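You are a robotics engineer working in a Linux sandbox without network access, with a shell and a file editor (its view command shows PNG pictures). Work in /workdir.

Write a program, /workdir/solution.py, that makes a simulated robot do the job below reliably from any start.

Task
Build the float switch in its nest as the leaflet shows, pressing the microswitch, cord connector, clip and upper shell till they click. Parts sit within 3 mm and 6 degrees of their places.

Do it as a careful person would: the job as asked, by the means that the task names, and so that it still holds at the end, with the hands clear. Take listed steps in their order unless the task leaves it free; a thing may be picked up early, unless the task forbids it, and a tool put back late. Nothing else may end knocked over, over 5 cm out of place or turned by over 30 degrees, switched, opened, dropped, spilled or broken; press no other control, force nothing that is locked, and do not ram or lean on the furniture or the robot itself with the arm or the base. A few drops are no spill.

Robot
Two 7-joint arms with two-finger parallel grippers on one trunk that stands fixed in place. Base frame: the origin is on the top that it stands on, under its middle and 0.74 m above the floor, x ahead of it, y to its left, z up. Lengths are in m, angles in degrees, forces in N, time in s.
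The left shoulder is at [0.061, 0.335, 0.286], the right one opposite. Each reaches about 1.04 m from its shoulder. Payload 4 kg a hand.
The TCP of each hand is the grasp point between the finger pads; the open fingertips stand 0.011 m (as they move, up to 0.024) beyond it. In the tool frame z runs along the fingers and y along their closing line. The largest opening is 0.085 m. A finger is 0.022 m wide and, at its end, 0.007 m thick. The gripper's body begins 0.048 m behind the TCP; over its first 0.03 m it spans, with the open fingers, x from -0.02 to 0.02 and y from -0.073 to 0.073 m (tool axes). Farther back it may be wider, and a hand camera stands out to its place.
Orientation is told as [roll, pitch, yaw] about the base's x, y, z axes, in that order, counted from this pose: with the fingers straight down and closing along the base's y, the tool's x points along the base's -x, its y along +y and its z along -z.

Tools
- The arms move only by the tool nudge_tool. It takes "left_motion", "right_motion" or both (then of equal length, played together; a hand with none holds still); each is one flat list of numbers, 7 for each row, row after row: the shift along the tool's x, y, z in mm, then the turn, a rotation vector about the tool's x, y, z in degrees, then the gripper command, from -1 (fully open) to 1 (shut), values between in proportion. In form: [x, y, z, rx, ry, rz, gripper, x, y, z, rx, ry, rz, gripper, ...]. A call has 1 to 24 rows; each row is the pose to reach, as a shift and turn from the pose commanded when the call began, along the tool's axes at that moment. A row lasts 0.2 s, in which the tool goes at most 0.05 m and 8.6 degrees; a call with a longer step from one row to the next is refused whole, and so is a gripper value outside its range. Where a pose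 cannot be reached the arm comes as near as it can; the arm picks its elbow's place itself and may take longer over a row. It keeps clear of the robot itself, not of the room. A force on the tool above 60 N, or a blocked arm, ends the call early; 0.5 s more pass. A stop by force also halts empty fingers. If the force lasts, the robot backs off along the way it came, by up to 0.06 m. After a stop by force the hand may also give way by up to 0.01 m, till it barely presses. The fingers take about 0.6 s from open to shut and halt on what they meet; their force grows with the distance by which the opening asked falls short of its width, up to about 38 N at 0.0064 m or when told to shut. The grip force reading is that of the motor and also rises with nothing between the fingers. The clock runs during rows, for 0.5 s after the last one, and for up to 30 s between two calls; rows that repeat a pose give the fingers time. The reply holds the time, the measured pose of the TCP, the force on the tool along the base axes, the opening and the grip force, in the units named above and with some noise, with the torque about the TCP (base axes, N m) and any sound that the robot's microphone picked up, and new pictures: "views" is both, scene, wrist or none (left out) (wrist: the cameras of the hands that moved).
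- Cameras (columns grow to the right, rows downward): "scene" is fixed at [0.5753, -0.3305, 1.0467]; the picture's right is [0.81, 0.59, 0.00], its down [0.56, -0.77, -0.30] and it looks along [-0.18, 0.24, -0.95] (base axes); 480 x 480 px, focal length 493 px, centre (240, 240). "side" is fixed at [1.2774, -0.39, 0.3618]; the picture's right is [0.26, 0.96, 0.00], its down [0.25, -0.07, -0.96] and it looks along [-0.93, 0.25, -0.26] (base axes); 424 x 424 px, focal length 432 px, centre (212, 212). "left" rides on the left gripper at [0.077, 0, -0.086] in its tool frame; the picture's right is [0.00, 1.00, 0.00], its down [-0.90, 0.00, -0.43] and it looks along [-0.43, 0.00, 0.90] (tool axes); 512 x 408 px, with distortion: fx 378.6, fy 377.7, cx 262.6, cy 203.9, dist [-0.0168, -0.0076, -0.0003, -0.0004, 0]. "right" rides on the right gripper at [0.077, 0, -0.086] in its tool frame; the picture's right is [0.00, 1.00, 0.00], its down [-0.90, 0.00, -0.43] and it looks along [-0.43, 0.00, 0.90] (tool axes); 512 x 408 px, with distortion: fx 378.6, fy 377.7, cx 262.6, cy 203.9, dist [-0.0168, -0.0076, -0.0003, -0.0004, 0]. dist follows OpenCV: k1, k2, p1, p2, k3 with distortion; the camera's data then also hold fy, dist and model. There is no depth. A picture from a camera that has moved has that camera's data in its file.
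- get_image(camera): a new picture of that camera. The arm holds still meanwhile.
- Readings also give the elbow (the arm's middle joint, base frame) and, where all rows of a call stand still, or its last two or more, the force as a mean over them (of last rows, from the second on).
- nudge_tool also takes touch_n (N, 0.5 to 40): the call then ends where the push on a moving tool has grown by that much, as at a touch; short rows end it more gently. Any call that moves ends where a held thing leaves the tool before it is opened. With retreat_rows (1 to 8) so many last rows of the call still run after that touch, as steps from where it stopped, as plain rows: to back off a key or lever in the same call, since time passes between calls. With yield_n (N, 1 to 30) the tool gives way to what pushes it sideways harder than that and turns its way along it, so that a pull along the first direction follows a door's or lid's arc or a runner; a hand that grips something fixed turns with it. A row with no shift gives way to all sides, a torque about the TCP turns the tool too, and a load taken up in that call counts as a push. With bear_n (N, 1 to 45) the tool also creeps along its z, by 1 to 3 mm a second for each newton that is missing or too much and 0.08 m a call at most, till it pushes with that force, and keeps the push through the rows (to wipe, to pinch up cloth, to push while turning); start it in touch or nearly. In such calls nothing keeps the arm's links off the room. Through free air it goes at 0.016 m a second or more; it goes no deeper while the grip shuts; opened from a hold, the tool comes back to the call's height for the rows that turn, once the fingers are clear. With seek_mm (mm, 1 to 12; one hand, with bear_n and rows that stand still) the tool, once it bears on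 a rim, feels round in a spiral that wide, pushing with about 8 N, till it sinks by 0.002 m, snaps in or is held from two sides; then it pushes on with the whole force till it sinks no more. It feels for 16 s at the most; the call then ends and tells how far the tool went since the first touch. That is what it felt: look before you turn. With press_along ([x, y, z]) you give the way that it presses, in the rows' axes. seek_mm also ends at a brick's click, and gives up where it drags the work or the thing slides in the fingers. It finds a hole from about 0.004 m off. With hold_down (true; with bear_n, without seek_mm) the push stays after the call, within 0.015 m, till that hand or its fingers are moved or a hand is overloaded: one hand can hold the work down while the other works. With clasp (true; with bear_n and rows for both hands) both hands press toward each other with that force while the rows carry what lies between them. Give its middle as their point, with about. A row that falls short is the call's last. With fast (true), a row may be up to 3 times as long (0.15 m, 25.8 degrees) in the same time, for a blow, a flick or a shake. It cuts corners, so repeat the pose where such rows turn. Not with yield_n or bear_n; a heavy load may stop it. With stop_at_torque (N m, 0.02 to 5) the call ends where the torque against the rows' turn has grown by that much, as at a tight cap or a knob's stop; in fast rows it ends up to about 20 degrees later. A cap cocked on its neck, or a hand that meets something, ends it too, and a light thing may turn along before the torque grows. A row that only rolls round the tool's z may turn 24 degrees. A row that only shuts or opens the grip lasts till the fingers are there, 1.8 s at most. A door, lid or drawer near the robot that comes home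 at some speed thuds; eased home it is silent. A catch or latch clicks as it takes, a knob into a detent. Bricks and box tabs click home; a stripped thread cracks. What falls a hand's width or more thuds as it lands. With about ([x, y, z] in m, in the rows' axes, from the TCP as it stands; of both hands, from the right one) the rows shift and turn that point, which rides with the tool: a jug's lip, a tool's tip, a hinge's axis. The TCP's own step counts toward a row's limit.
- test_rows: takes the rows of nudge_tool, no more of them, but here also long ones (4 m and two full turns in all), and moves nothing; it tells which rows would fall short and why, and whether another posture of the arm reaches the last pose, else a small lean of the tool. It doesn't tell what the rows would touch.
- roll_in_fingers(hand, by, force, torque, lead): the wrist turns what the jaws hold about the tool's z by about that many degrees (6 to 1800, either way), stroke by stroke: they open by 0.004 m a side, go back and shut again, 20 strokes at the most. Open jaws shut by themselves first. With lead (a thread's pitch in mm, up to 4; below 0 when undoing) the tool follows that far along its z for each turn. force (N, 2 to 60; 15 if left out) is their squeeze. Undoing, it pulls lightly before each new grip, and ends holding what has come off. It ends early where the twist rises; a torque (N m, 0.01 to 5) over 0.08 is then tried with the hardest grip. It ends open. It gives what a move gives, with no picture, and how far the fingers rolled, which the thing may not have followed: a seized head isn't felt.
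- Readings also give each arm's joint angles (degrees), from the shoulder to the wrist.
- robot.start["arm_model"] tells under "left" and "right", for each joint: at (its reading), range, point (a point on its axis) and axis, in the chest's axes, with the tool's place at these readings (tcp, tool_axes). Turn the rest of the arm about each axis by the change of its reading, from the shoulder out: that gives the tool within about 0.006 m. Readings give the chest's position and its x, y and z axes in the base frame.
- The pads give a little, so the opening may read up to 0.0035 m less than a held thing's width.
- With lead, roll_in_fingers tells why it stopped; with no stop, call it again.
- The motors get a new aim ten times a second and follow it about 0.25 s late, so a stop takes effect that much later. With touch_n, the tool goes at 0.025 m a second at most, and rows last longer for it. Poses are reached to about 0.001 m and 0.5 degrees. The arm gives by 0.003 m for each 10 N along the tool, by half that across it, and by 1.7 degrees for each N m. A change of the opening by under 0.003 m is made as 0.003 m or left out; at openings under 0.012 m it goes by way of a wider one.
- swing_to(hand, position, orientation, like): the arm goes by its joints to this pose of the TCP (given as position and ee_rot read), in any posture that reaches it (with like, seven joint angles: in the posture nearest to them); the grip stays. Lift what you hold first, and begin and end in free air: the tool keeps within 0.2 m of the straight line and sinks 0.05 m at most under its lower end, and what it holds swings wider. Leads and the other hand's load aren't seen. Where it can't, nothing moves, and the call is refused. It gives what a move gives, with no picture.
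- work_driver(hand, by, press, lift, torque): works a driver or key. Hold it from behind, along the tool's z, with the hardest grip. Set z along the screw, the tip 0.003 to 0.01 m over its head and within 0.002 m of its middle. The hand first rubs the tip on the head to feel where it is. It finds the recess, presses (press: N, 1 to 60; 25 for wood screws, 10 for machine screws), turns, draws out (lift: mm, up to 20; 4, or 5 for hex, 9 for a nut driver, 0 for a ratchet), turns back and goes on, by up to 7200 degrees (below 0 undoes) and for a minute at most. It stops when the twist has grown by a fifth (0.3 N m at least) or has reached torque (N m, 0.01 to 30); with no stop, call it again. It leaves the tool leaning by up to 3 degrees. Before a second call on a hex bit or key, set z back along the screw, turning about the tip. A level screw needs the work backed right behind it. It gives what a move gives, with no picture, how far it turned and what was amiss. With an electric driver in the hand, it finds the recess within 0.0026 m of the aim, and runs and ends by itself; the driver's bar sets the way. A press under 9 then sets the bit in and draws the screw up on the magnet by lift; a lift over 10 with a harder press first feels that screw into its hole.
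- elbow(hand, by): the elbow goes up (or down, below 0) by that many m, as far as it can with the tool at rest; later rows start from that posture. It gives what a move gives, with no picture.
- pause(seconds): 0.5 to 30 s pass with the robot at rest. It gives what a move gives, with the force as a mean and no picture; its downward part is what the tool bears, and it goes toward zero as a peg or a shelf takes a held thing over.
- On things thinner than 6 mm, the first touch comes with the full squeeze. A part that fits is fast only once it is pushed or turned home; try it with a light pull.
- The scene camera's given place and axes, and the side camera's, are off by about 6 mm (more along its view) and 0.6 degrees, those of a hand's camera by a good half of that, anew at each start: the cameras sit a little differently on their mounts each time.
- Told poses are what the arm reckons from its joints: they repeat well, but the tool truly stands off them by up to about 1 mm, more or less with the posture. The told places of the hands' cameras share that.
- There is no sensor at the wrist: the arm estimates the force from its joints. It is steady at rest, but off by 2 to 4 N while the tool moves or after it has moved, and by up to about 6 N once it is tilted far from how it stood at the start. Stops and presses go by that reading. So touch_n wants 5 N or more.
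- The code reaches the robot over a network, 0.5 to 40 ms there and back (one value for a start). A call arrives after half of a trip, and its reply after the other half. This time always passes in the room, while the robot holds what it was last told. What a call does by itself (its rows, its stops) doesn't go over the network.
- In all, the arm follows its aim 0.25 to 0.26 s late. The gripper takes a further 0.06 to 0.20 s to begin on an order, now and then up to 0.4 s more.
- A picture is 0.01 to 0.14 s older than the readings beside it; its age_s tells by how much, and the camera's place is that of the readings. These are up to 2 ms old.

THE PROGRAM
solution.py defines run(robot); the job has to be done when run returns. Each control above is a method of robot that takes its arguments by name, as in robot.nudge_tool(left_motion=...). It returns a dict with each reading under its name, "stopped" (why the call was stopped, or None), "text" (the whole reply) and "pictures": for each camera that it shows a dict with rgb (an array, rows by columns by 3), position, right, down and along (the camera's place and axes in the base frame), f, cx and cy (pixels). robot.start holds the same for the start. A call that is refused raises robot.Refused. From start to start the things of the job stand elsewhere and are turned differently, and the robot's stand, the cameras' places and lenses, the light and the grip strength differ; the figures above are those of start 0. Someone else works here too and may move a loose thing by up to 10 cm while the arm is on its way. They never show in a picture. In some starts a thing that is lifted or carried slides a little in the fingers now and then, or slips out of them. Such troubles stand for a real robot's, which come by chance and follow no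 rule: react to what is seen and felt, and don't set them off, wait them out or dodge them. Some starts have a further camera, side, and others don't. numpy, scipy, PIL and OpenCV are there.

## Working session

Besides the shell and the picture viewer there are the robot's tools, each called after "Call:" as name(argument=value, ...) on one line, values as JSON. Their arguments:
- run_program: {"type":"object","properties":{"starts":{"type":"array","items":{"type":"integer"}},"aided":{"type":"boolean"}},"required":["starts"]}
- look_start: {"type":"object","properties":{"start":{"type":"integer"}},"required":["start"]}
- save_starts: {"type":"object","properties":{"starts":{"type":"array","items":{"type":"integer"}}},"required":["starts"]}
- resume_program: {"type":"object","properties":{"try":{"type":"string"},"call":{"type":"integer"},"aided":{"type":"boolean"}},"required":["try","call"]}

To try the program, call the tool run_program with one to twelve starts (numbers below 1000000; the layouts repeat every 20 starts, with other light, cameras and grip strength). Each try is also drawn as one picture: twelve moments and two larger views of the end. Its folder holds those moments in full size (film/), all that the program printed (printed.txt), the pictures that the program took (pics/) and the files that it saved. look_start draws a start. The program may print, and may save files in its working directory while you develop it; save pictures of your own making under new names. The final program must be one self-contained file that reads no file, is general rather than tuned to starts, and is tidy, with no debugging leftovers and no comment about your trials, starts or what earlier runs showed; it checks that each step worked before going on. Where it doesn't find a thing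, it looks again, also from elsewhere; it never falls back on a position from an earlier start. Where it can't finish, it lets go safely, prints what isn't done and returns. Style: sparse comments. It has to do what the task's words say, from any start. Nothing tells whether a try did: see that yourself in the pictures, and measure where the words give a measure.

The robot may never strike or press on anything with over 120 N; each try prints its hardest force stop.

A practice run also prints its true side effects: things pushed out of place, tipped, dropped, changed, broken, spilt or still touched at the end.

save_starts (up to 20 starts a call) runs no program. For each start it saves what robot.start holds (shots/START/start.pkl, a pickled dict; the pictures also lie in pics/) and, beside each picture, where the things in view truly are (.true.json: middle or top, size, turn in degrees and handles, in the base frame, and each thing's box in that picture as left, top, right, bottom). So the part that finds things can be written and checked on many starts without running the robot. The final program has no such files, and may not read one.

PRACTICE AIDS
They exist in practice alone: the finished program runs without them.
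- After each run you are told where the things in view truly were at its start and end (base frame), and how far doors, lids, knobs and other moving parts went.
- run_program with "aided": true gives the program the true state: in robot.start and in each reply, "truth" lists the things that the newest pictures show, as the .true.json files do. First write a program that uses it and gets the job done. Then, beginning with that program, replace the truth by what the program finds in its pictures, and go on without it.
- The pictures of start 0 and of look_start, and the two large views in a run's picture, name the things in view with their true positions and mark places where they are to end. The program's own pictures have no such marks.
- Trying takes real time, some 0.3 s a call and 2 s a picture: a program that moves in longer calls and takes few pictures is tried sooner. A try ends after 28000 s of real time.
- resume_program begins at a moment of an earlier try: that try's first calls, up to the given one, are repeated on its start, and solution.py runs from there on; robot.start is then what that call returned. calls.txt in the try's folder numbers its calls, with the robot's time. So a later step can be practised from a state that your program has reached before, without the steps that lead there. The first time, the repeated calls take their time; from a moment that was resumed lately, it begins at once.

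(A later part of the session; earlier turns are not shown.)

```bash
cd /workdir && ls && wc -l src/* && cat src/60_build.py
```

```text
pics
runs
shots
solution.py
src
src_009
src_014
src_020
src_022
src_025
src_030
src_036
start0
tools
view
   85 src/10_head.py
  143 src/20_mesh.py
  168 src/25_parts.py
  283 src/30_view.py
   96 src/35_chart.py
  340 src/40_arm.py
  364 src/50_cell.py
  400 src/60_build.py
 1879 total
# ---------------------------------------------------------------- handling

# The fingers come down a stand's z and close along its y. Lie is how the part is to be set down; None means fitted.
Grip = collections.namedtuple('Grip', 'pose stand width top height limit tilt lie')
Grasp = collections.namedtuple('Grasp', 'cost arm posture rest grip hold opening')
TILTS = sorted(itertools.product(range(-32, 33, 8), range(-18, 19, 6)), key=lambda t: abs(t[0]) + 2.5 * abs(t[1]))
SEATED = 0.0035
WIDEST = 0.07
STEPS = 16


class Load:
    """A part in the fingers, with its pose in the tool."""

    def __init__(self, part, grip, pose):
        self.part, self.width, self.lie, self.pose, self.skew = part, grip.width, grip.lie, pose, np.eye(4)
        self.pads, self.picked, self.landings = shift(z=tip_reach(grip.width) - 0.004), grip.pose, 0

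    def measure(self, view, guesses, others=()):
        """The pose as a picture alone has it, and the share of the edges found."""
        sigma = (2, 0.3, 2, 0.3, 0.1 if self.part.round else 5, 0.7)
        pads = view.tool @ self.pads
        T, share = best_of(fit([view], self.part.model, view.tool @ T, sigma, pads, others) for T in guesses)
        return inv(view.tool) @ T, share

    def follow(self, view, others):
        """Measures it again, with the skew of the first such measurement taken out; tells whether it has slid."""
        model, was = self.part.model, self.skew @ self.pose
        _, kept = fit([view], model, view.tool @ was, (0.1,) * 6, others=others, spreads=(1, 1))
        swung = [view.tool @ self.pads @ turn(y=a) @ inv(self.pads) @ was
                 for a in ([0] if self.part.round else range(-32, 33, 4))]
        guess = search(view, model, swung, 0.008, others, level=False)
        now, share = self.measure(view, [was, inv(view.tool) @ guess], others)
        moved = np.percentile(np.abs(np.r_[0, Edges(view, model, view.tool @ was, 0).moved(view.tool @ now)]), 90)
        note('in hand', pose_text(inv(was) @ now), 'kept', kept, 'free', share, 'px', moved, view.arm.width)  # dbg
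        slid = share > max(kept / 0.75, 0.3) and moved > 1.2
        if slid:
            note('SLID', pose_text(inv(was) @ now), 'kept', kept, 'free', share, 'px', moved, truth_text(view.arm.cell, self.part))  # dbg
            self.pose = inv(self.skew) @ now
        return slid


def stand_in(part, across, up):
    """A frame under a part's middle with y and z along two directions in it, and the part's width and height there."""
    R = frame(np.array([np.cross(across, up), across, up]).T)
    pts = apply(inv(R), part.model.vertices)
    low, high = pts.min(0), pts.max(0)
    return R @ shift(*(low + high)[:2] / 2, low[2]), *(high - low)[1:]


def grips(part, pose):
    """Groups of grips on a part, the best group first."""
    poses = [pose @ turn(z=spin) for spin in (part.turns if part.round else [0])]
    usual, sky = (shift(part.grip_x), part.width, part.model.high[2]), pose[2, :3]
    if on_bench(pose):
        yield [Grip(T, *usual, part.grip_z, part.grip_limit, (0, 0), None) for T in poses]
    if lean(pose) < 45:
        for tilt in TILTS:
            yield [Grip(T, *usual, 0.004, part.grip_limit, tilt, np.eye(4)) for T in poses]
        ways = [] if part.round else [(axis, UP) for axis in np.eye(3)[:2]]
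    else:
        axis = np.cross(sky, UP) if lean(pose) < 150 else np.cross(sky, [0, 1, 0] if part.radius < 0.035 else [1, 0, 0])
        ways = [(unit(axis), sky), (np.cross(unit(axis), sky), sky)]
        stand, width, top = stand_in(part, *ways[0])
        for by in (lean(pose) if lean(pose) < 100 else lean(pose) - 90) - np.array([0, 12, 24]):
            yield [Grip(pose, stand, width, top, 0.001, top / 2, (tilt, 0), inv(stand @ turn(y=by)))
                   for tilt in range(0, 61, 6) if abs(by - tilt) <= 60 and width < WIDEST]
    for tilt in TILTS:
        stands = [stand_in(part, *way) for way in ways]
        yield [Grip(pose, stand, width, top, 0.001, top - 0.003, tilt, inv(stand))
               for stand, width, top in stands if width < WIDEST]


class Builder:
    """Takes up the parts and fits them, one after the other."""

    def __init__(self, robot):
        self.cell, self.shunned = Cell(robot), []

    def holds(self, grip, relief):
        """The tool's poses in a grip's stand that keep the hand off everything else, with an opening and a cost."""
        reach, stand = tip_reach(grip.width), grip.pose @ grip.stand
        for flip in (0, 180):
            # From over its narrow end, a shell hides the nest from the camera.
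            blind = flip and grip.width > 0.05
            tip = turn(x=grip.tilt[1], y=grip.tilt[0]) @ turn(z=flip) @ DOWN
            for spare, along in ((0.016, 0), (0.008, 0), (0.008, -0.004), (0.008, 0.004)):
                hold = shift(along, 0, grip.height) @ tip @ shift(z=-reach)
                hand = np.vstack([finger_points(grip.width), finger_points(grip.width + spare), HAND_POINTS])
                hold = shift(z=max(0, 0.001 - relief.room(apply(stand @ hold, hand)))) @ hold
                pads = apply(hold, [(x, s * grip.width / 2, reach) for s in SIDES for x in (-0.006, 0.006)])
                if pads[:, 2].reshape(2, 2).min(1).max() <= grip.limit:
                    yield hold, grip.width + spare, 0.5 * (spare < 0.016) + 0.5 * (along != 0) + 3 * blind
                    break

    def grasps(self, part, group, relief):
        cell = self.cell
        for grip in group:
            for (hold, opening, cost), arm in itertools.product(self.holds(grip, relief), cell.arms):
                q, strain, rest = cell.reach(arm, self.column(grip.pose @ grip.stand @ hold), opening)
                if q is None:
                    continue
                cost += strain + np.abs(q - arm.joints).max() / 200
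                if grip.lie is None:
                    ends = self.deliveries(arm, part, inv(grip.stand @ hold), q)
                    cost += min((end[0] for end in ends), default=math.inf)
                else:
                    set_down = grip.lie @ grip.stand @ hold
                    tips, hand = (apply(set_down, pts)[:, 2].min() for pts in (finger_points(grip.width), HAND_POINTS))
                    cost += math.inf if hand < tips + 0.004 else abs(lean(set_down @ DOWN) - lean(hold @ DOWN)) / 30
                if cost < math.inf:
                    yield Grasp(cost, arm, q, rest, grip, hold, opening)

    def deliveries(self, arm, part, held, start):
        """Ways to bring a held part over its place: cost, posture, the other arm's rest, its pose in the tool."""
        for held in (held, held @ turn(z=180))[:len(part.turns)]:
            q, cost, rest = self.cell.reach(arm, self.column(self.cell.home(part) @ inv(held)), part.width + 0.01)
            if q is not None:
                yield cost + np.abs(q - start).max() / 200, q, rest, held

    def column(self, T):
        """A pose of the tool with the one above it from which it is approached."""
        return [shift(z=max(self.cell.headroom() + 0.035 - T[2, 3], 0.03)) @ T, T]

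    def choose_grasp(self, part):
        """The best grasp; after each miss, the next best."""
        relief = self.cell.relief(part)
        grasps = (grasp for group in grips(part, part.pose)
                  for grasp in sorted(self.grasps(part, group, relief), key=lambda grasp: grasp.cost))
        options = list(itertools.islice(grasps, part.misses + 1))
        if not options:
            part.lose(part.spot)
            raise Trouble(f'no hand can get at the {part.name}')
        return options[-1]

    def pick(self, part):
        """Lifts a part from where it was found; gives the arm."""
        cell = self.cell
        _, arm, posture, rest, grip, hold, opening = self.choose_grasp(part)
        note('grasp', grip.tilt, grip.lie is None, arm.side, 'width', grip.width, 'lie', None if grip.lie is None else lean(grip.lie))  # dbg
        part.pose = grip.pose
        cell.bring(arm, posture, rest)
        arm.open(opening)
        cell.track(arm.look(), part, 0.006)
        above = grip.top + 0.006 - apply(hold, finger_points(opening))[:, 2].min()
        arm.approach(part.pose @ grip.stand @ shift(z=above) @ hold)
        cell.track(arm.look(), part, 0.003)
        free = arm.play([part.pose @ grip.stand @ hold], 0.002, touch_n=7)
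        if free:
            arm.open(0)
        if not free or abs(arm.width - grip.width) > (0.0035 if grip.lie is None else 0.0075):
            arm.open(opening)
            part.lose(part.spot)
            part.misses += 1
            raise Trouble(f'the fingers did not close on the {part.name}')
        view = arm.look()
        middle = grip.stand @ shift(z=grip.top / 2)
        centred = inv(view.tool) @ part.pose @ middle
        centred[1, 3] = 0
        sigma = (1, 0.5, 0.2, 0.5 + abs(grip.tilt[1]) / 2, 0.5, 0.1 if part.round else 3)
        T, _ = fit([view], part.model, view.tool @ centred @ inv(middle), sigma, view.tool @ centred, cell.covers())
        load = arm.load = Load(part, grip._replace(width=arm.width), inv(view.tool) @ T)
        load.skew = load.measure(view, [load.pose], cell.covers())[0] @ inv(load.pose)
        note('gripped', pose_text(T), _, 'width', arm.width, 'in hand', pose_text(grip.stand @ hold @ load.pose))  # dbg
        part.pose, part.spot, part.loose = None, None, part.press is not None
        arm.rise_clear()
        part.astray, part.misses = False, part.misses * (grip.lie is None)
        self.watch(arm)
        return arm

    def watch(self, arm):
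        """Looks whether a part that is to be fitted has slid in the fingers."""
        if arm.load.lie is None:
            arm.load.follow(arm.look(), self.cell.covers())

    def free_places(self, part, relief):
        """Spots of clear bench round the nest."""
        cell = self.cell
        for chart in cell.charts:
            odd, seen = chart.band(chart.odd, 0, part.radius + 0.02)
            for spot in chart.pts[::12, ::12][((odd[..., 0] < 0.01) & (seen > 0.98))[::12, ::12]] * [1, 1, 0]:
                around = level(np.vstack([circle(*spot[:2], r) for r in np.linspace(0.01, part.radius + 0.025, 5)]), 0)
                if (np.linalg.norm(spot - cell.nest[:3, 3]) < 0.3 and not relief.under(around).any()
                        and all(np.linalg.norm(spot - bad) > 0.06 for bad in self.shunned)):
                    yield spot

    def resting_place(self, arm):
        """A pose on the bench from which the held part can be taken well, and the way there."""
        cell, load, part = self.cell, arm.load, arm.load.part
        relief = cell.relief(part)
        lies = [part.model.resting(T) for T in (np.eye(4) if load.lie is None else load.lie, load.picked)]
        spots = sorted(self.free_places(part, relief),
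                       key=lambda p: np.linalg.norm(p - arm.pose[:3, 3]) + np.linalg.norm(p - cell.nest[:3, 3]) / 2)
        for lie, limit, spot, yaw in itertools.product(lies, (1.5, 4, math.inf), spots[:120], (0, 180, 90, 270)):
            pose = shift(*spot) @ turn(z=heading(cell.nest) + yaw) @ lie
            q, cost, rest = cell.reach(arm, self.column(pose @ inv(load.pose)), load.width + 0.01)
            if cost < limit and relief.room(apply(pose @ inv(load.pose), HAND_POINTS)) > 0:
                grasps = self.grasps(part, next(grips(part, pose)), relief)
                if limit > 4 or any(grasp.cost + cost < limit + 1 for grasp in grasps):
                    return pose, q, rest
        raise Trouble(f'no room for the {part.name}')

    def set_down(self, arm):
        """Puts the held part on the bench."""
        cell, load, part = self.cell, arm.load, arm.load.part
        pose, q, rest = self.resting_place(arm)
        note('set down at', pose_text(pose))  # dbg
        spot = apply(pose, part.model.middle) * [1, 1, 0]
        cell.bring(arm, q, rest)
        self.watch(arm)
        self.shunned.append(spot)
        load.landings += 1
        tips = max(0, -apply(pose @ inv(load.pose), finger_points(load.width))[:, 2].min())
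        arm.approach(shift(z=tips + 0.012) @ pose @ inv(load.pose))
        self.watch(arm)
        arm.feel(*(shift(z=z) @ pose @ inv(load.pose) for z in (tips + 0.006, -0.002)))
        early = (arm.pose @ load.pose - pose)[2, 3] > tips + 0.005
        if early and load.landings < 2:
            raise Trouble(f'something lies under the {part.name}')
        self.shunned.pop()
        arm.open(load.width + 0.012)
        part.spot, part.top, part.astray = spot, pose[:3, 2], early or load.lie is not None

    def proud(self, part, pose):
        """How far the highest corner of a part's foot stands above its place."""
        (x0, y0, _), (x1, y1, _) = part.model.low, part.model.high
        return apply(pose, level(oblong(x0, x1, y0, y1) * 0.9, 0))[:, 2].max() - self.cell.home(part)[2, 3]

    def insert(self, arm):
        """Lowers the held part into its place and lets go of it there."""
        cell, load, part = self.cell, arm.load, arm.load.part
        options = list(self.deliveries(arm, part, load.pose, arm.joints))
        if not options:
            raise Trouble(f'the {part.name} is held the wrong way for the nest')
        _, q, rest, load.pose = min(options, key=lambda option: option[0])
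        cell.bring(arm, q, rest)
        above = cell.top() + 0.003 - cell.home(part)[2, 3]
        depth = 0.0075 if part.round else -0.002 if part.press is None else -0.0005
        for dx, dy in ((0, 0), (0, 0), (0.7, 0), (-0.7, 0), (0, 0.7), (0, -0.7), (1.4, 0), (-1.4, 0)):
            for look in range(4):
                view = arm.look()
                slid = load.follow(view, cell.covers())
                cell.update(view)
                goal = cell.home(part) @ shift(dx * MM, dy * MM)
                note('hover error', pose_text(inv(goal) @ view.tool @ load.pose))  # dbg
                arm.approach(goal @ shift(part.entry, 0, above) @ inv(load.pose))
                if look and not slid:
                    break
            way, clicks = [(part.entry, 0.005), (0, 0.0025)] * bool(part.entry) + [(0, depth)], cell.clicks
            arm.feel(*(goal @ shift(x, 0, z) @ inv(load.pose) for x, z in way))
            self.watch(arm)
            proud = self.proud(part, arm.pose @ load.pose)
            note('down', pose_text(inv(goal) @ arm.pose @ load.pose), arm.read('contact_force'), 'proud', proud / MM)  # dbg
            part.loose &= cell.clicks == clicks
            if proud < SEATED + max(depth, 0) or cell.clicks > clicks:
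                break
            arm.rise(above - proud + 0.005)
        else:
            part.misses += 1
            raise Trouble(f'the {part.name} does not go in')
        arm.open(load.width + 0.007)
        part.pose = cell.home(part)
        cell.built.append(part)
        arm.rise(0.035)
        self.inspect(arm.look(), part)

    def sits(self, view, part):
        cell = self.cell
        cell.update(view)
        T, share = fit([view], part.model, part.pose, (1.5, 1.5, 1.5, 2, 2, 2), others=cell.covers(part))
        note('built', part.name, pose_text(inv(cell.home(part)) @ T), share, truth_text(cell, part))  # dbg
        return (share > (0.3 if part.round else 0.42) and cell.in_place(part, T)
                and not backward(view, part, T, share, cell.covers(part)))

    def look_into(self, part, after=None):
        return self.cell.look_at(part.pose[:3, 3], self.cell.top() + 0.04, after)

    def inspect(self, view, part):
        """Checks that a part sits in its place, if need be from a second side."""
        if not self.sits(view, part) and not self.sits(self.look_into(part, after=view), part):
            self.cell.built.remove(part)
            part.lose(part.pose[:3, 3])
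            raise Trouble(f'the {part.name} does not sit in its place')

    def press(self, arm, part):
        """Pushes a part down with the shut fingertips, harder and harder, till it clicks."""
        cell, clicks = self.cell, self.cell.clicks
        arm.open(0)
        tool = upright(arm.pose @ DOWN) @ DOWN
        tool[:3, 3] = apply(part.pose, part.press) + tip_reach(0) * UP
        # The arm gives outward under load. The slant cancels that and keeps the loose parts from being jerked about.
        way = -UP - 0.35 * unit(np.r_[tool[:2, 3] - arm.chain.foot, 0]) - 0.1 * cell.nest[:3, 0]
        arm.approach(shift(*-0.007 * way) @ tool)
        idle = arm.read('contact_force')[2]
        with contextlib.suppress(Trouble):
            arm.feel(shift(*0.004 * way) @ tool)
            note('press touch', pose_text(inv(tool) @ arm.pose), arm.read('contact_force'))  # dbg
            for depth in np.arange(0.01, 0.05, 0.003):
                if cell.clicks > clicks or arm.read('contact_force')[2] - idle > 50:
                    break
                arm.play([shift(*depth * way) @ tool], 0.003)
                note('push', depth, arm.read('contact_force'), pose_text(inv(tool) @ arm.pose))  # dbg
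        part.loose = cell.clicks == clicks
        arm.play([shift(*-0.004 * way) @ tool], 0.005)
        arm.rise(0.03)
        arm.open(0.06)
        if part.loose:
            self.take_out(arm, part)

    def take_out(self, arm, part):
        """Puts a part that does not click back on the bench; one that could be upside down is taken to be so."""
        self.inspect(arm.look(), part)
        self.cell.built.remove(part)
        part.spot, part.astray = part.pose[:3, 3] * [1, 1, 0], True
        if part.flip is not None:
            part.pose = part.pose @ part.flip
        note('TROUBLE no click', part.name)  # dbg
        self.set_down(self.pick(part))

    def clear_away(self, arm):
        """Sets down a part that has been in the nest, and checks the loose part that it may have moved there."""
        self.set_down(arm)
        for part in self.cell.built[-1:]:
            if part.press is None:
                self.inspect(self.look_into(part), part)

    def step(self, part):
        """Takes a part one step toward being fitted, from whatever state things are in."""
        cell = self.cell
        holder = next((arm for arm in cell.arms if arm.load), None)
        if holder:
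            self.clear_away(holder)
        elif part in cell.built:
            view = self.look_into(part)
            self.inspect(view, part)
            self.press(view.arm, part)
        else:
            cell.find(part)
            if cell.in_place(part, part.pose):
                part.pose, part.astray = cell.home(part), False
                cell.built.append(part)
                return
            in_nest = np.linalg.norm(part.spot - cell.nest[:3, 3]) < 0.06
            arm = self.pick(part)
            if arm.load.lie is None:
                self.insert(arm)
                if part.loose:
                    self.press(arm, part)
            elif in_nest:
                self.clear_away(arm)
            else:
                self.set_down(arm)

    def undone(self):
        return [part for part in self.cell.parts if part.loose or part not in self.cell.built]

    def attempt(self, action, *arguments):
        try:
            action(*arguments)
            return True
        except (Trouble, self.cell.robot.Refused) as trouble:
            note('TROUBLE', trouble, self.cell.last['time'], len(self.cell.robot.log))  # dbg
            print(f'Trouble: {trouble}')
            return False

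    def let_go(self, arm):
        """Lowers what the hand holds till it touches, and opens."""
        arm.feel(shift(z=0.01 - arm.pose[2, 3]) @ arm.aim)
        arm.open(arm.load.width + 0.012)

    def withdraw(self):
        for arm in self.cell.arms:
            if arm.load and not self.attempt(self.set_down, arm) and arm.load:
                self.attempt(self.let_go, arm)
        for arm in sorted(self.cell.arms, key=lambda arm: arm.pose[2, 3]):
            self.attempt(arm.park)

    def build(self):
        if self.attempt(self.cell.survey) or self.attempt(self.cell.survey):
            while self.undone() and (part := self.undone()[0]).steps < STEPS:
                note('=====', part.name, self.cell.last['time'], len(self.cell.robot.log))  # dbg
                part.steps += 1
                self.attempt(self.step, part)

    def run(self):
        try:
            self.build()
        finally:
            self.withdraw()
        if self.undone():
            print('Not done:', ', '.join(part.name for part in self.undone()))
        else:
            print('The float switch is built.')
            note('ALL DONE')  # dbg


def run(robot):
    Builder(robot).run()
```

```bash
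cd /workdir && cat src/10_head.py src/40_arm.py src/50_cell.py
```

```text
"""Builds the float switch in its nest, in the leaflet's order.

Parts are found by colour, measured by fitting edge models to the hand cameras'
pictures, measured again in the fingers, set in and, where they snap, pressed
till the microphone reports the click.
"""
import collections
import contextlib
import copy
import functools
import itertools
import math

import cv2
import numpy as np
from scipy import ndimage
from scipy.spatial import ConvexHull
from scipy.spatial.transform import Rotation

MM = 0.001
UP = np.array([0.0, 0.0, 1.0])


class Trouble(Exception):
    """A step went wrong in a way that another attempt may mend."""


# ---------------------------------------------------------------- geometry

def frame(R=np.eye(3), p=(0, 0, 0)):
    T = np.eye(4)
    T[:3, :3], T[:3, 3] = R, p
    return T


def shift(x=0.0, y=0.0, z=0.0):
    return frame(p=(x, y, z))


def turn(x=0.0, y=0.0, z=0.0):
    return frame(Rotation.from_euler('xyz', [x, y, z], degrees=True).as_matrix())


def inv(T):
    return frame(T[:3, :3].T, -T[:3, :3].T @ T[:3, 3])


def apply(T, pts):
    return np.asarray(pts) @ T[:3, :3].T + T[:3, 3]


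def twist(v):
    return frame(Rotation.from_rotvec(v[3:]).as_matrix(), v[:3])


def rotvec(T):
    return Rotation.from_matrix(T[:3, :3]).as_rotvec(degrees=True)


def heading(T):
    return math.degrees(math.atan2(T[1, 0], T[0, 0]))


def lean(T):
    return math.degrees(math.acos(np.clip(T[2, 2], -1, 1)))


def angle(A, B):
    return np.linalg.norm(rotvec(inv(A) @ B))


def upright(T, z=0.0):
    return shift(T[0, 3], T[1, 3], z) @ turn(z=heading(T))


def wrap(a):
    return (a + 180) % 360 - 180


def unit(v):
    return v / np.maximum(np.linalg.norm(v, axis=-1, keepdims=True), 1e-12)


DOWN = frame(np.diag([-1.0, 1.0, -1.0]))

# ---------------------------------------------------------------- arms

def hand_spheres(opening):
    """Spheres (x, y, z, radius in the tool frame) that cover the gripper and its cameras."""
    half = opening / 2
    rows = [(0, 0, -0.125, 0.045), (0, 0, -0.08, 0.043), (0.077, 0, -0.092, 0.028), (0.05, 0, -0.12, 0.025),
            (0.05, 0.025, -0.165, 0.032), (0.05, -0.025, -0.165, 0.032), (-0.05, 0, -0.11, 0.028)]
    for s in (-1, 1):
        rows += [(0, s * (half + 0.005), 0.005, 0.013), (0, s * (half + 0.012), -0.02, 0.017),
                 (0, s * (half * 0.5 + 0.033), -0.055, 0.022)]
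    return np.array(rows)


HAND_POINTS = np.vstack([sphere[:3] + sphere[3] * unit(np.array(list(itertools.product((-1, 0, 1), repeat=3))))
                         for sphere in hand_spheres(0)[:7]])
MAST = np.array([(0, 0, 0.03, 0.06), (0.055, 0, 0.09, 0.04), (-0.08, 0, 0.1, 0.05)]
                + [(-0.005 - 0.2 * z, 0, z, 0.035) for z in np.arange(0.1, 0.7, 0.04)])
HEAD = np.array([(-0.1, 0, 0.72, 0.11)])


def gap(a, b):
    """Least distance between two sets of spheres."""
    return (np.linalg.norm(a[:, None, :3] - b[None, :, :3], axis=2) - a[:, None, 3] - b[None, :, 3]).min()


class Chain:
    """Kinematics of one arm in the base frame."""

    def __init__(self, start, side):
        m = start['arm_model'][side]
        chest = frame(np.array(start['chest axes'], float).T, start['chest position'])
        self.mirror = 1 if side == 'right' else -1
        self.at = np.array(m['at'], float)
        self.low, self.high = np.array(m['range'], float).T
        self.point = apply(chest, m['point'])
        self.axis = unit(np.array(m['axis'], float) @ chest[:3, :3].T)
        self.tool = chest @ frame(Rotation.from_matrix(np.array(m['tool_axes']).T).as_matrix(), m['tcp'])
        self.K = np.array([np.cross(np.eye(3), a) for a in self.axis])
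        self.K2 = self.K @ self.K
        self.foot = self.point[0, :2]

    def forward(self, q):
        a = np.radians(q - self.at)[:, None, None]
        steps = np.eye(3) + np.sin(a) * self.K + (1 - np.cos(a)) * self.K2
        R, t = np.eye(3), np.zeros(3)
        pts, axes = np.empty((7, 3)), np.empty((7, 3))
        for i in range(7):
            pts[i], axes[i] = R @ self.point[i] + t, R @ self.axis[i]
            R = R @ steps[i]
            t = pts[i] - R @ self.point[i]
        return frame(R, t) @ self.tool, pts, axes

    def solve(self, T, swivel=0.0, seed=None):
        """Elbow-up joint angles for a tool pose, with the third joint at swivel; None if out of reach."""
        wrist = T[:3, 3] - 0.3095 * T[:3, 2]
        out = wrist - [*self.foot, self.point[1, 2]]
        span = np.linalg.norm(out)
        if not 0.247 < span < 0.728:
            return None
        if seed is None:
            j1 = self.mirror * math.degrees(math.atan2(out[1], out[0]))
            j4 = 180 - math.degrees(math.acos((0.2758 - span ** 2) / 0.2645))
            j2 = math.degrees(math.acos(out[2] / span) - math.acos((0.0783 + span ** 2) / (0.8416 * span)))
            j7 = wrap(self.mirror * heading(T) - j1)
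            seed = [j1, j2, 0, j4, 0, 180 - j2 - j4, j7]
        q = np.array(seed, float)
        free = np.arange(7) != 2
        for _ in range(60):
            q[2] += np.clip(swivel - q[2], -10, 10)
            now, pts, axes = self.forward(q)
            e = np.r_[T[:3, 3] - now[:3, 3], 0.3 * np.radians(rotvec(T @ inv(now)))]
            if np.linalg.norm(e) < 1e-4 and q[2] == swivel:
                q[6] = wrap(q[6])
                return q if self.within(q) else None
            J = np.vstack([np.cross(axes, now[:3, 3] - pts).T, 0.3 * axes.T])[:, free]
            dq = J.T @ np.linalg.solve(J @ J.T + 2e-5 * np.eye(6), e)
            q[free] += np.degrees(dq * min(1, 0.3 / np.abs(dq).max()))
        return None

    def within(self, q):
        """Whether a posture keeps off the joints' limits and off a straight wrist, where the elbow swings about."""
        margin = np.array([5, 5, 5, 1, 5, 3, 8])
        return bool(np.all(q > self.low + margin) and np.all(q < self.high - margin) and abs(q[5]) > 15)

    def spheres(self, q, opening=0.085):
        """Spheres over the base, the links and the hand, and the tool's pose."""
        T, pts, _ = self.forward(q)
        base = np.array([(*self.foot, z, 0.055) for z in np.arange(0.03, 0.32, 0.045)])
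        links = [np.c_[np.linspace(pts[a], pts[b], n)[1:], np.full(n - 1, r)]
                 for a, b, n, r in ((1, 3, 9, 0.058), (3, 5, 8, 0.053), (5, 6, 5, 0.046))]
        hand = hand_spheres(opening)
        hand[:, :3] = apply(T, hand[:, :3])
        return base, np.vstack(links), hand, T


class Arm:
    """One arm: its readings, its camera, straight moves of the tool and planned swings."""

    def __init__(self, cell, side):
        self.cell, self.side = cell, side
        self.chain = Chain(cell.robot.start, side)
        self.command, self.load = -1.0, None
        self.mount, self.calibrated = np.eye(4), False
        self.offsets = [np.zeros(3)]
        self.view(cell.robot.start['pictures'][side])
        self.offsets.pop(0)
        self.aim = self.pose

    def read(self, key):
        return np.array(self.cell.last[f'{self.side}_{key}'], float)

    @property
    def offset(self):
        """The told TCP stands a little off the told camera, which agrees better with the pictures."""
        return np.mean(self.offsets, axis=0)

    @property
    def pose(self):
        return shift(*self.read('position') - self.offset) @ turn(*self.read('ee_rot')) @ DOWN

    @property
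    def joints(self):
        return self.read('joint angles')

    @property
    def width(self):
        return float(self.read('width'))

    @property
    def other(self):
        return next(a for a in self.cell.arms if a is not self)

    def view(self, picture):
        view = View(picture, self)
        self.offsets.append(self.read('position') - view.tool[:3, 3])
        return view

    def look(self):
        return self.view(self.cell.robot.get_image(camera=self.side)['pictures'][self.side])

    def calibrate(self):
        """Finds how the camera sits on the hand from its pictures of the finger pads."""
        found = []
        for width in (0.07, 0.055, 0.04, 0.025, 0.06, 0.045, 0.03):
            self.open(width)
            view, pads = self.look(), pad_model(self.width)
            view.fingers = view.fingers[:0]
            T = search(view, pads, [view.tool @ shift(z=z * MM) for z in range(-12, 13, 4)], 0.014, level=False)
            T, share = fit([view], pads, T, (5, 5, 5, 0.35, 0.35, 0.35), view.tool, spreads=(4, 3, 2, 1.3, 1, 0.8, 0.8))
            mount = inv(CAMERA) @ inv(T) @ view.pose
            note('mount', self.side, mount[:3, 3] / MM, rotvec(mount), share)  # dbg
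            if share > 0.45:
                found.append(np.r_[mount[:3, 3], np.radians(rotvec(mount))])
            if len(found) == 4:
                self.mount, self.calibrated = twist(np.median(found, axis=0)), True
                return
        raise Trouble(f'the {self.side} camera does not show its fingers')

    def check(self):
        stopped = self.cell.last['stopped']
        halted = stopped and 'as was asked' not in stopped
        if halted:
            self.aim = self.pose
        if self.load and self.width < max(self.load.width - 0.005, 0.002):
            part, self.load = self.load.part, None
            part.lose(apply(self.pose, (0, 0, 0.02)))
            raise Trouble(f'the {part.name} slipped out of the fingers')
        if halted:
            raise Trouble(stopped)

    def arrive(self):
        """In free air the commanded pose, which rows count from, is near the measured one."""
        off = inv(self.aim) @ self.pose
        if np.linalg.norm(off[:3, 3]) > 0.0018 or np.linalg.norm(rotvec(off)) > 0.9:
            note('NOTE resync', pose_text(off))  # dbg
            self.aim = self.pose

    def rows(self, poses, **options):
        """Plays poses of the tool; tells whether it ran to the end rather than stopping at a touch."""
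        steps = [inv(self.aim) @ T for T in poses]
        flat = [float(v) for D in steps for v in (*D[:3, 3] / MM, *rotvec(D), self.command)]
        stopped = self.cell.call('nudge_tool', **{f'{self.side}_motion': flat}, **options)['stopped']
        passed = [self.aim] + self.through(poses, 0.0001) if stopped else poses[-1:]
        here = self.pose[:3, 3]
        self.aim = min(passed, key=lambda T: np.linalg.norm(T[:3, 3] - here))
        self.check()
        return not stopped

    def through(self, poses, pace):
        """Poses at most a pace apart that lead from the commanded one through some others."""
        steps = []
        for a, b in zip([self.aim, *poses], poses):
            D = inv(a) @ b
            v = np.r_[D[:3, 3], np.radians(rotvec(D))]
            n = max(1, math.ceil(np.linalg.norm(v[:3]) / pace), math.ceil(np.linalg.norm(v[3:]) / 0.1))
            steps += [a @ twist(v * i / n) for i in range(1, n + 1)]
        return steps

    def play(self, poses, pace, **options):
        steps = self.through(poses, pace) + [poses[-1]]
        return all(self.rows(steps[i:i + 24], **options) for i in range(0, len(steps), 24))

    def rise(self, by, pace=0.02):
        self.play([shift(z=by) @ self.aim], pace)
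        self.arrive()

    def rise_clear(self):
        """Takes the fingers and what they hold above everything on the bench."""
        pts = [finger_points(self.width)]
        if self.load:
            pts.append(apply(self.load.pose, self.load.part.model.vertices))
        short = self.cell.headroom() - apply(self.pose, np.vstack(pts))[:, 2].min()
        if short > 0.004:
            self.rise(short)

    def approach(self, T):
        """Goes to a pose through what should be free air."""
        if not self.play([T], 0.005, touch_n=9):
            raise Trouble(f'the {self.side} hand met something on its way')
        self.arrive()

    def feel(self, *poses):
        """Goes slowly through some poses and stops at a touch; tells whether it got to the end."""
        return self.play(poses, 0.001, touch_n=7)

    def open(self, width):
        self.command, self.load = float(np.clip(1 - width / 0.0425, -1, 1)), None
        self.rows([self.aim] * 2)

    def clearance(self, q, opening=0.085, others=None):
        """Least distance of the arm in a posture from the room, the mast and the other arm."""
        base, links, hand, _ = self.chain.spheres(q, opening)
        body = np.vstack([links, hand])
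        others = self.other.joints if others is None else others
        fixed = np.vstack([MAST, HEAD, *self.other.chain.spheres(others)[:3]])
        return min(gap(body, fixed), gap(hand, base), self.cell.room_gap(body))

    def path_clear(self, a, b, floor, opening, need):
        n = max(2, int(np.abs(b - a)[:6].max() / 3), int(abs(b[6] - a[6]) / 12))
        for q in np.linspace(a, b, n + 1)[1:]:
            if self.chain.forward(q)[0][2, 3] < floor or self.clearance(q, opening) < need:
                return False
        return True

    def level_path(self, a, b):
        """Postures between two others that keep the tool's height as on a straight line."""
        za, zb = (self.chain.forward(q)[0][2, 3] for q in (a, b))
        mid = (a + b) / 2
        T = self.chain.forward(mid)[0]
        sag = T[2, 3] - (za + zb) / 2
        if abs(sag) < 0.006 + 0.15 * abs(za - zb) or max(abs(a[2]), abs(b[2])) > 50:
            return [b]
        q = self.chain.solve(shift(z=-sag) @ T, mid[2], mid)
        return [b] if q is None else self.level_path(a, q) + self.level_path(q, b)

    def route(self, goal, opening):
        start = self.joints
        ends = [self.chain.forward(q)[0] for q in (start, goal)]
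        floor = min(T[2, 3] for T in ends) - 0.012
        need = min(0.012, self.clearance(start, opening) - 0.003, self.clearance(goal, opening) - 0.003)

        def through(vias):
            path = [start]
            for q in [*vias, goal]:
                path += self.level_path(path[-1], q)
            ok = all(self.path_clear(a, b, floor, opening, need) for a, b in zip(path, path[1:]))
            return path[1:] if ok else None

        path = through([])
        if path:
            return path
        rng = np.random.default_rng(0)
        for trial in range(400):
            spread = 0.04 + trial * 0.0008
            vias = []
            for share in ([rng.uniform(0.2, 0.8)] if trial % 3 == 0 else [rng.uniform(0, 0.3), rng.uniform(0.7, 1)]):
                q = start + share * (goal - start)
                p = self.chain.forward(q)[0][:3, 3] + rng.normal(size=3) * spread * [1, 1, 0]
                p[2] = max(p[2], floor + 0.012) + max(0, rng.normal() * (spread - 0.06))
                via = self.chain.solve(shift(*p) @ DOWN @ turn(z=180), float(np.clip(q[2], -40, 40)))
                if via is None:
                    via = self.chain.solve(shift(*p) @ DOWN @ turn(z=90), float(np.clip(q[2], -40, 40)))
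                if via is not None:
                    via[6] = (start[6] if share < 0.3 else goal[6]) if len(vias) or share < 0.3 else q[6]
                    vias.append(via)
            if vias and all(self.clearance(q, opening) > need for q in vias):
< truncated lines 372-523 >
...ody is None else view.body, fixed)

    def reach(self, arm, poses, opening):
        """A posture for the first of some poses, its cost, and where the other arm is to rest."""
        other = arm.other
        rests = ([other.joints] if other.pose[2, 3] > 0.5 else []) + other.rests()
        for k, rest in enumerate(rests):
            if other.clearance(rest, others=arm.rests()[0]) > 0.01:
                q, cost = arm.posture(poses, opening, others=rest)
                if q is not None:
                    return q, cost + 0.3 * k, rest
                if cost is None:
                    break
        return None, math.inf, None

    def bring(self, arm, q, rest):
        if np.abs(arm.other.joints - rest)[:6].max() > 2:
            if arm.other.clearance(rest) < 0.01:
                arm.park()
            arm.other.go(rest)
        arm.go(q)
        if not arm.calibrated:
            arm.calibrate()

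    def look_at(self, spot, height=0.07, after=None):
        """A picture of a place by the hand that gets there most easily; after a view, from another side."""
        options = []
        for arm in [after.arm] if after else self.arms:
            out = unit(np.r_[spot[:2] - arm.chain.foot, 0])
            for extra, back, tilt in ((0, 0, 0), (0, 0.04, 8), (0.03, 0.07, 20), (0.06, -0.06, -15), (0.08, 0.12, 32)):
                tip = shift(*spot * [1, 1, 0] - back * out + (height + extra) * UP)
                lean_out = twist(np.r_[0, 0, 0, math.radians(tilt) * np.cross(out, UP)])
                found = []
                for yaw in heading(arm.pose @ DOWN) + (np.arange(90, 271, 45) if after else np.arange(0, 360, 45)):
                    T = tip @ lean_out @ turn(z=yaw) @ DOWN @ shift(0.4 * (height - 0.07), 0, -0.02)
                    q, cost, rest = self.reach(arm, [T], 0.07)
                    if q is not None:
                        travel = np.abs(q - arm.joints).max() / 90 + 0.5 * (arm.other.pose[2, 3] < 0.5)
                        found.append((cost + travel + abs(tilt) / 4, arm, q, rest))
                options += found
                if found:
                    break
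        if not options:
            raise Trouble('no hand camera can get there')
        _, arm, q, rest = min(options, key=lambda option: option[0])
        self.bring(arm, q, rest)
        if arm.width < 0.02:
            arm.open(0.06)
        return arm.look()

    def overviews(self):
        """Pictures of the bench: the scene camera's, then a hand camera's from high over one place after another."""
        for arm in self.arms:
            arm.park()
        view = View(self.robot.get_image(camera='scene')['pictures']['scene'])
        view.told, view.body = self.scene_fix @ view.told, self.body()
        yield view
        for x, y in LOOKOUTS:
            try:
                view = self.look_at(apply(AHEAD if self.nest is None else self.nest, (x, y, 0)), 0.3)
            except Trouble:
                continue
            view.body = self.body(view.arm)
            yield view

    def survey(self):
        """Finds the nest, the leaflet and the parts."""
        for arm in self.arms:
            if arm.pose[2, 3] < 0.35:
                arm.rise(0.36 - arm.pose[2, 3], pace=0.03)
        self.nest = self.leaflet = None
        self.scene_fix, views, charts = np.eye(4), [], []
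        for view in self.overviews():
            views.append(view)
            charts.append(self.chart(view))
            if self.nest is None:
                rough, score = charts[-1].nest()
                note('nest', pose_text(rough), score)  # dbg
                if score < 0.62:
                    continue
                self.nest, by_scene = rough, view.arm is None
            leaflet, score, source = best_of((*chart.leaflet(self.nest), chart) for chart in charts)
            note('leaflet', pose_text(leaflet), score)  # dbg
            if score > 0.7 - 0.05 * len(views):
                self.leaflet = leaflet
                if self.measure_nest():
                    break
                self.nest = self.leaflet = None
        else:
            raise Trouble('the nest and the leaflet are not to be seen')
        if by_scene:
            self.scene_fix = shift(*(self.nest - rough)[:2, 3])
            views[0].told = self.scene_fix @ views[0].told
        if source is charts[0]:
            self.leaflet = self.scene_fix @ self.leaflet
        self.charts = [self.chart(view) for view in views]
        for part in self.parts:
            spots = sorted((spot for chart in self.charts for spot in chart.spots(part)), key=lambda spot: spot[0])
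            part.spot = next((spot for misfit, spot in spots if misfit < 2), None)
            note('spot', part.name, part.spot, [round(m, 1) for m, _ in spots[:3]])  # dbg

    def measure_nest(self):
        """Takes a close look at the nest; tells whether it is there."""
        view, found = self.look_at(self.nest[:3, 3], 0.1), []
        for way in (0, 180):
            T = search(view, NEST, [self.nest @ turn(z=way + a) for a in range(-6, 7, 2)], 0.03)
            found.append(refine(view, NEST, T, 0.015, (4, 4, 1, 0.1, 0.1, 2), yaws=range(-4, 5, 2)))
        self.nest, share = best_of(found)
        self.surveyed = self.nest
        note('nest', pose_text(self.nest), share, [round(s, 2) for _, s in found])  # dbg
        return share > 0.45

    def home(self, part):
        """Where a part belongs, going by the built part that it sits in."""
        shell, cage, home = self.parts[0], self.parts[3], self.nest @ SEAT @ part.place
        base = cage if part.name in ('striker', 'steel ball', 'clip') else shell
        return home if part is base else upright(base.pose @ inv(base.place) @ part.place, home[2, 3])

    def in_place(self, part, pose):
        """Whether a pose is a part's place, or just above it."""
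        off = min((inv(self.home(part)) @ pose @ turn(z=a) for a in part.turns), key=lambda T: abs(heading(T)))
        square = part.round or np.linalg.norm(rotvec(off)) < 4.5
        return square and np.linalg.norm(off[:2, 3]) < 0.0024 and -0.002 < off[2, 3] < 0.0035

    def update(self, view):
        """Measures the nest again, and the shell and the cage, which have some play."""
        load = view.arm.load
        hand = [load.part.model.faces(view.tool @ load.pose)] if load else []
        sigma, others = (1.5, 1.5, 0.7, 0.05, 0.05, 0.5), self.covers()[1:] + hand
        near = fit([view], NEST, self.nest, sigma, others=others)
        afresh = refine(view, NEST, self.surveyed, 0.006, sigma, others, yaws=(-1, 0, 1))
        nest, share = afresh if afresh[1] > near[1] + 0.03 else near
        text = 'nest moved %s %.2f' % (pose_text(inv(self.nest) @ nest), share)  # dbg
        moved = upright(nest, nest[2, 3]) @ inv(self.nest) if share > 0.45 else np.eye(4)
        self.nest = moved @ self.nest
        for part in self.built:
            part.pose = moved @ part.pose
        for k, part in enumerate(self.built):
            if part.name in ('lower shell', 'ball cage'):
                T, share = fit([view], part.model, part.pose, (0.7, 0.7, 0.1, 0.05, 0.05, 0.7),
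                               others=self.covers(part) + hand, spreads=(2, 1.5, 1, 0.8))
                text += ' / %s %s %.2f' % (part.name, pose_text(inv(self.home(part)) @ T), share)  # dbg
                if share > 0.42:
                    moved = upright(T, part.pose[2, 3]) @ inv(part.pose)
                    for later in self.built[k:]:
                        later.pose = moved @ later.pose
        note(text)  # dbg

    def track(self, view, part, reach):
        """Measures a part again that should be where it was."""
        T, share = refine(view, part.model, part.pose, reach, FLAT if on_bench(part.pose) else (2, 2, 0.7, 1, 1, 3))
        note('track', pose_text(T), share)  # dbg
        if share < 0.7 * part.least or backward(view, part, T, share):
            part.astray |= part.misses > 0
            part.misses += 1
            raise Trouble(f'the {part.name} is not as it was seen')
        part.pose = frame(part.pose[:3, :3], T[:3, 3]) if part.round else T

    def recognise(self, view, chart, part, spot):
        """The pose of a part that stands on the bench within 2 cm of a spot, or None."""
        yaws = [0] if part.round else range(0, 360 // len(part.turns), 8)
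        found = []
        for _, T in ranked(matches(view, part.model, [shift(*spot[:2]) @ turn(z=yaw) for yaw in yaws], 0.02)):
            if len(found) < 4 and all(abs(wrap(heading(T) - heading(tried))) > 20 for tried, _ in found):
                found.append(refine(view, part.model, T, 0.006, FLAT, yaws=(0, -4, 4)))
        T, share = best_of(found + [refine(view, part.model, best_of(found)[0] @ part.half_turn, 0.003, FLAT)])
        misfit = chart.mismatch(part, apply(T, part.model.middle))
        note('recognise', part.name, share, pose_text(T), 'colour', misfit)  # dbg
        if share < part.least or misfit > (25 if share > 0.65 else 9):
            return None
        return shift(*T[:3, 3]) if part.round else T

    def places(self, part):
        """Where to look for a part: where it was, then wherever a fresh overview shows something like it."""
        if part.spot is not None:
            yield part.spot
        for limit in (2.5, 6):
            for view in self.overviews():
                yield from [spot for misfit, spot in self.chart(view).spots(part)[:3] if misfit < limit]
            part.astray = True
            yield self.nest[:3, 3]

    def find(self, part):
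        """Measures where a part lies, and the parts that stand close by."""
        part.pose = None
        for spot in self.places(part):
            view = self.look_at(spot, 0.1 if part.astray else 0.07)
            chart = self.chart(view)
            if part.astray:
                poses = [self.recognise_astray(view, part)]
            else:
                poses = (self.recognise(view, chart, part, s) for s in [s for _, s in chart.spots(part)[:2]] + [spot])
            part.pose = next((T for T in poses if T is not None), None)
            if part.pose is not None:
                part.spot = apply(part.pose, part.model.middle) * [1, 1, 0]
                for other in self.parts:
                    if other is not part and other not in self.built:
                        self.notice(view, chart, other, part)
                return
        part.steps += 3
        raise Trouble(f'the {part.name} is nowhere to be seen')

    def notice(self, view, chart, other, part):
        for misfit, spot in chart.spots(other)[:1]:
            if misfit < 3 and part.radius < np.linalg.norm(spot - part.spot) < part.radius + other.radius + 0.04:
                T = self.recognise(view, chart, other, spot)
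                if T is not None and np.linalg.norm(T[:3, 3] - part.spot) > part.radius:
                    other.pose, other.spot = T, T[:3, 3]

    def guesses(self, view, chart, part, relief):
        """Ways in which a part may lie on the bench or the nest, going by one picture; the likeliest first."""
        over_nest = apply(self.nest, [(x * MM, y * MM, 0) for x in range(-75, 90, 40) for y in (-40, 0, 40)])
        over_nest[:, 2] = 0.7 * relief.under(over_nest)
        spots = [spot for _, spot in chart.spots(part)[:3]] + list(over_nest[view.inside(view.project(over_nest), 20)])
        hits = [hit for spot in spots
                for hit in matches(view, part.model, [shift(*spot) @ T for T in part.lies()], 0.025)]
        note('guesses', part.name, [round(s, 2) for s, _ in ranked(hits)[:8]])  # dbg
        return part.distinct(ranked(hit for hit in hits if hit[0] > 1.5), 16, 25)

    def judge(self, views, bench, part, T, trust):
        """A pose with its score and with the share of its edges that two views show, each times the trust in it."""
        middle = apply(T, part.model.middle)
        score, share = agreement(views, part.model, T, self.covers())
        misfit = part.mismatch(surface_colour(views[0], part.model, T, self.covers()) - bench)
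        if any(np.linalg.norm((middle - other.spot)[:2]) < other.radius + 0.004
               for other in self.parts if other is not part and other.spot is not None):
            trust *= 0.7
        note('   judge', 'score', score, 'share', share, 'colour', misfit, trust, (middle / MM).round(1), 'yaw', heading(T), 'lean', lean(T)) if VERBOSE else 0  # dbg
        trust *= misfit < 25 and apply(T, part.model.vertices)[:, 2].min() > -0.004
        return T, score * trust, share * trust

    def recognise_astray(self, view, part):
        """The pose of a part that may lie anyhow, from a picture and a second one from another side; or None."""
        chart, model, relief = self.chart(view), part.model, self.relief(part)
        known = [(NEST, self.nest)] + [(other.model, other.pose) for other in self.built]
        sifted = [sift(view, part, chart.bench, known)]
        guesses = self.guesses(sifted[0], chart, part, relief)
        if not guesses:
            return None
        views, found = [view, self.look_at(apply(guesses[0], model.middle), 0.1, after=view)], [(None, 0, 0)]
        for T in guesses:
            ray = apply(T, model.middle) - view.pose[:3, 3]
            T = shift(*-ray * apply(T, model.vertices)[:, 2].min() / ray[2]) @ T
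            if not relief.under(apply(T, [model.middle]))[0]:
                T, _ = refine(view, model, T, 0.003, FLAT, self.covers(), yaws=(0, -4, 4))
                T, _ = fit(views, model, T, FLAT, shift(*T[:3, 3]), self.covers())
                found.append(self.judge(views, chart.bench, part, T, 1.0))
        sifted.append(sift(views[1], part, chart.bench, known))
        tried = []
        for middle in (apply(T, model.middle) for T in guesses):
            if best_of(found)[2] < 0.5 and len(tried) < 2 and all(np.linalg.norm(middle - p) > 0.02 for p in tried):
                tried.append(middle)
                for T in tumble(sifted, part, middle):
                    T, _ = fit(views, model, T, (2, 2, 2) + (0.01 if part.round else 5,) * 3,
                               shift(*apply(T, model.middle)), self.covers())
                    propped = relief.under(apply(T, model.vertices)).any()
                    found.append(self.judge(views, chart.bench, part, T, 0.9 if propped else 0.7))
        T, _, share = best_of(found)
        note('astray', part.name, 'score', _, 'share', share, *([] if T is None else [(apply(T, model.middle) / MM).round(1), 'yaw', heading(T), 'lean', lean(T)]), truth_world(part))  # dbg
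        if share < 0.9 * part.least:
            return None
        if part.flip is None:
            return shift(*T[:3, 3]) if part.round else T
        note('print', [print_shows(v, S) for S in (T, T @ part.flip) for v in views])  # dbg
        return max((T, T @ part.flip),
                   key=lambda S: 0.02 * S[:3, 2] @ part.top + part.printed * sum(print_shows(v, S) for v in views))
```

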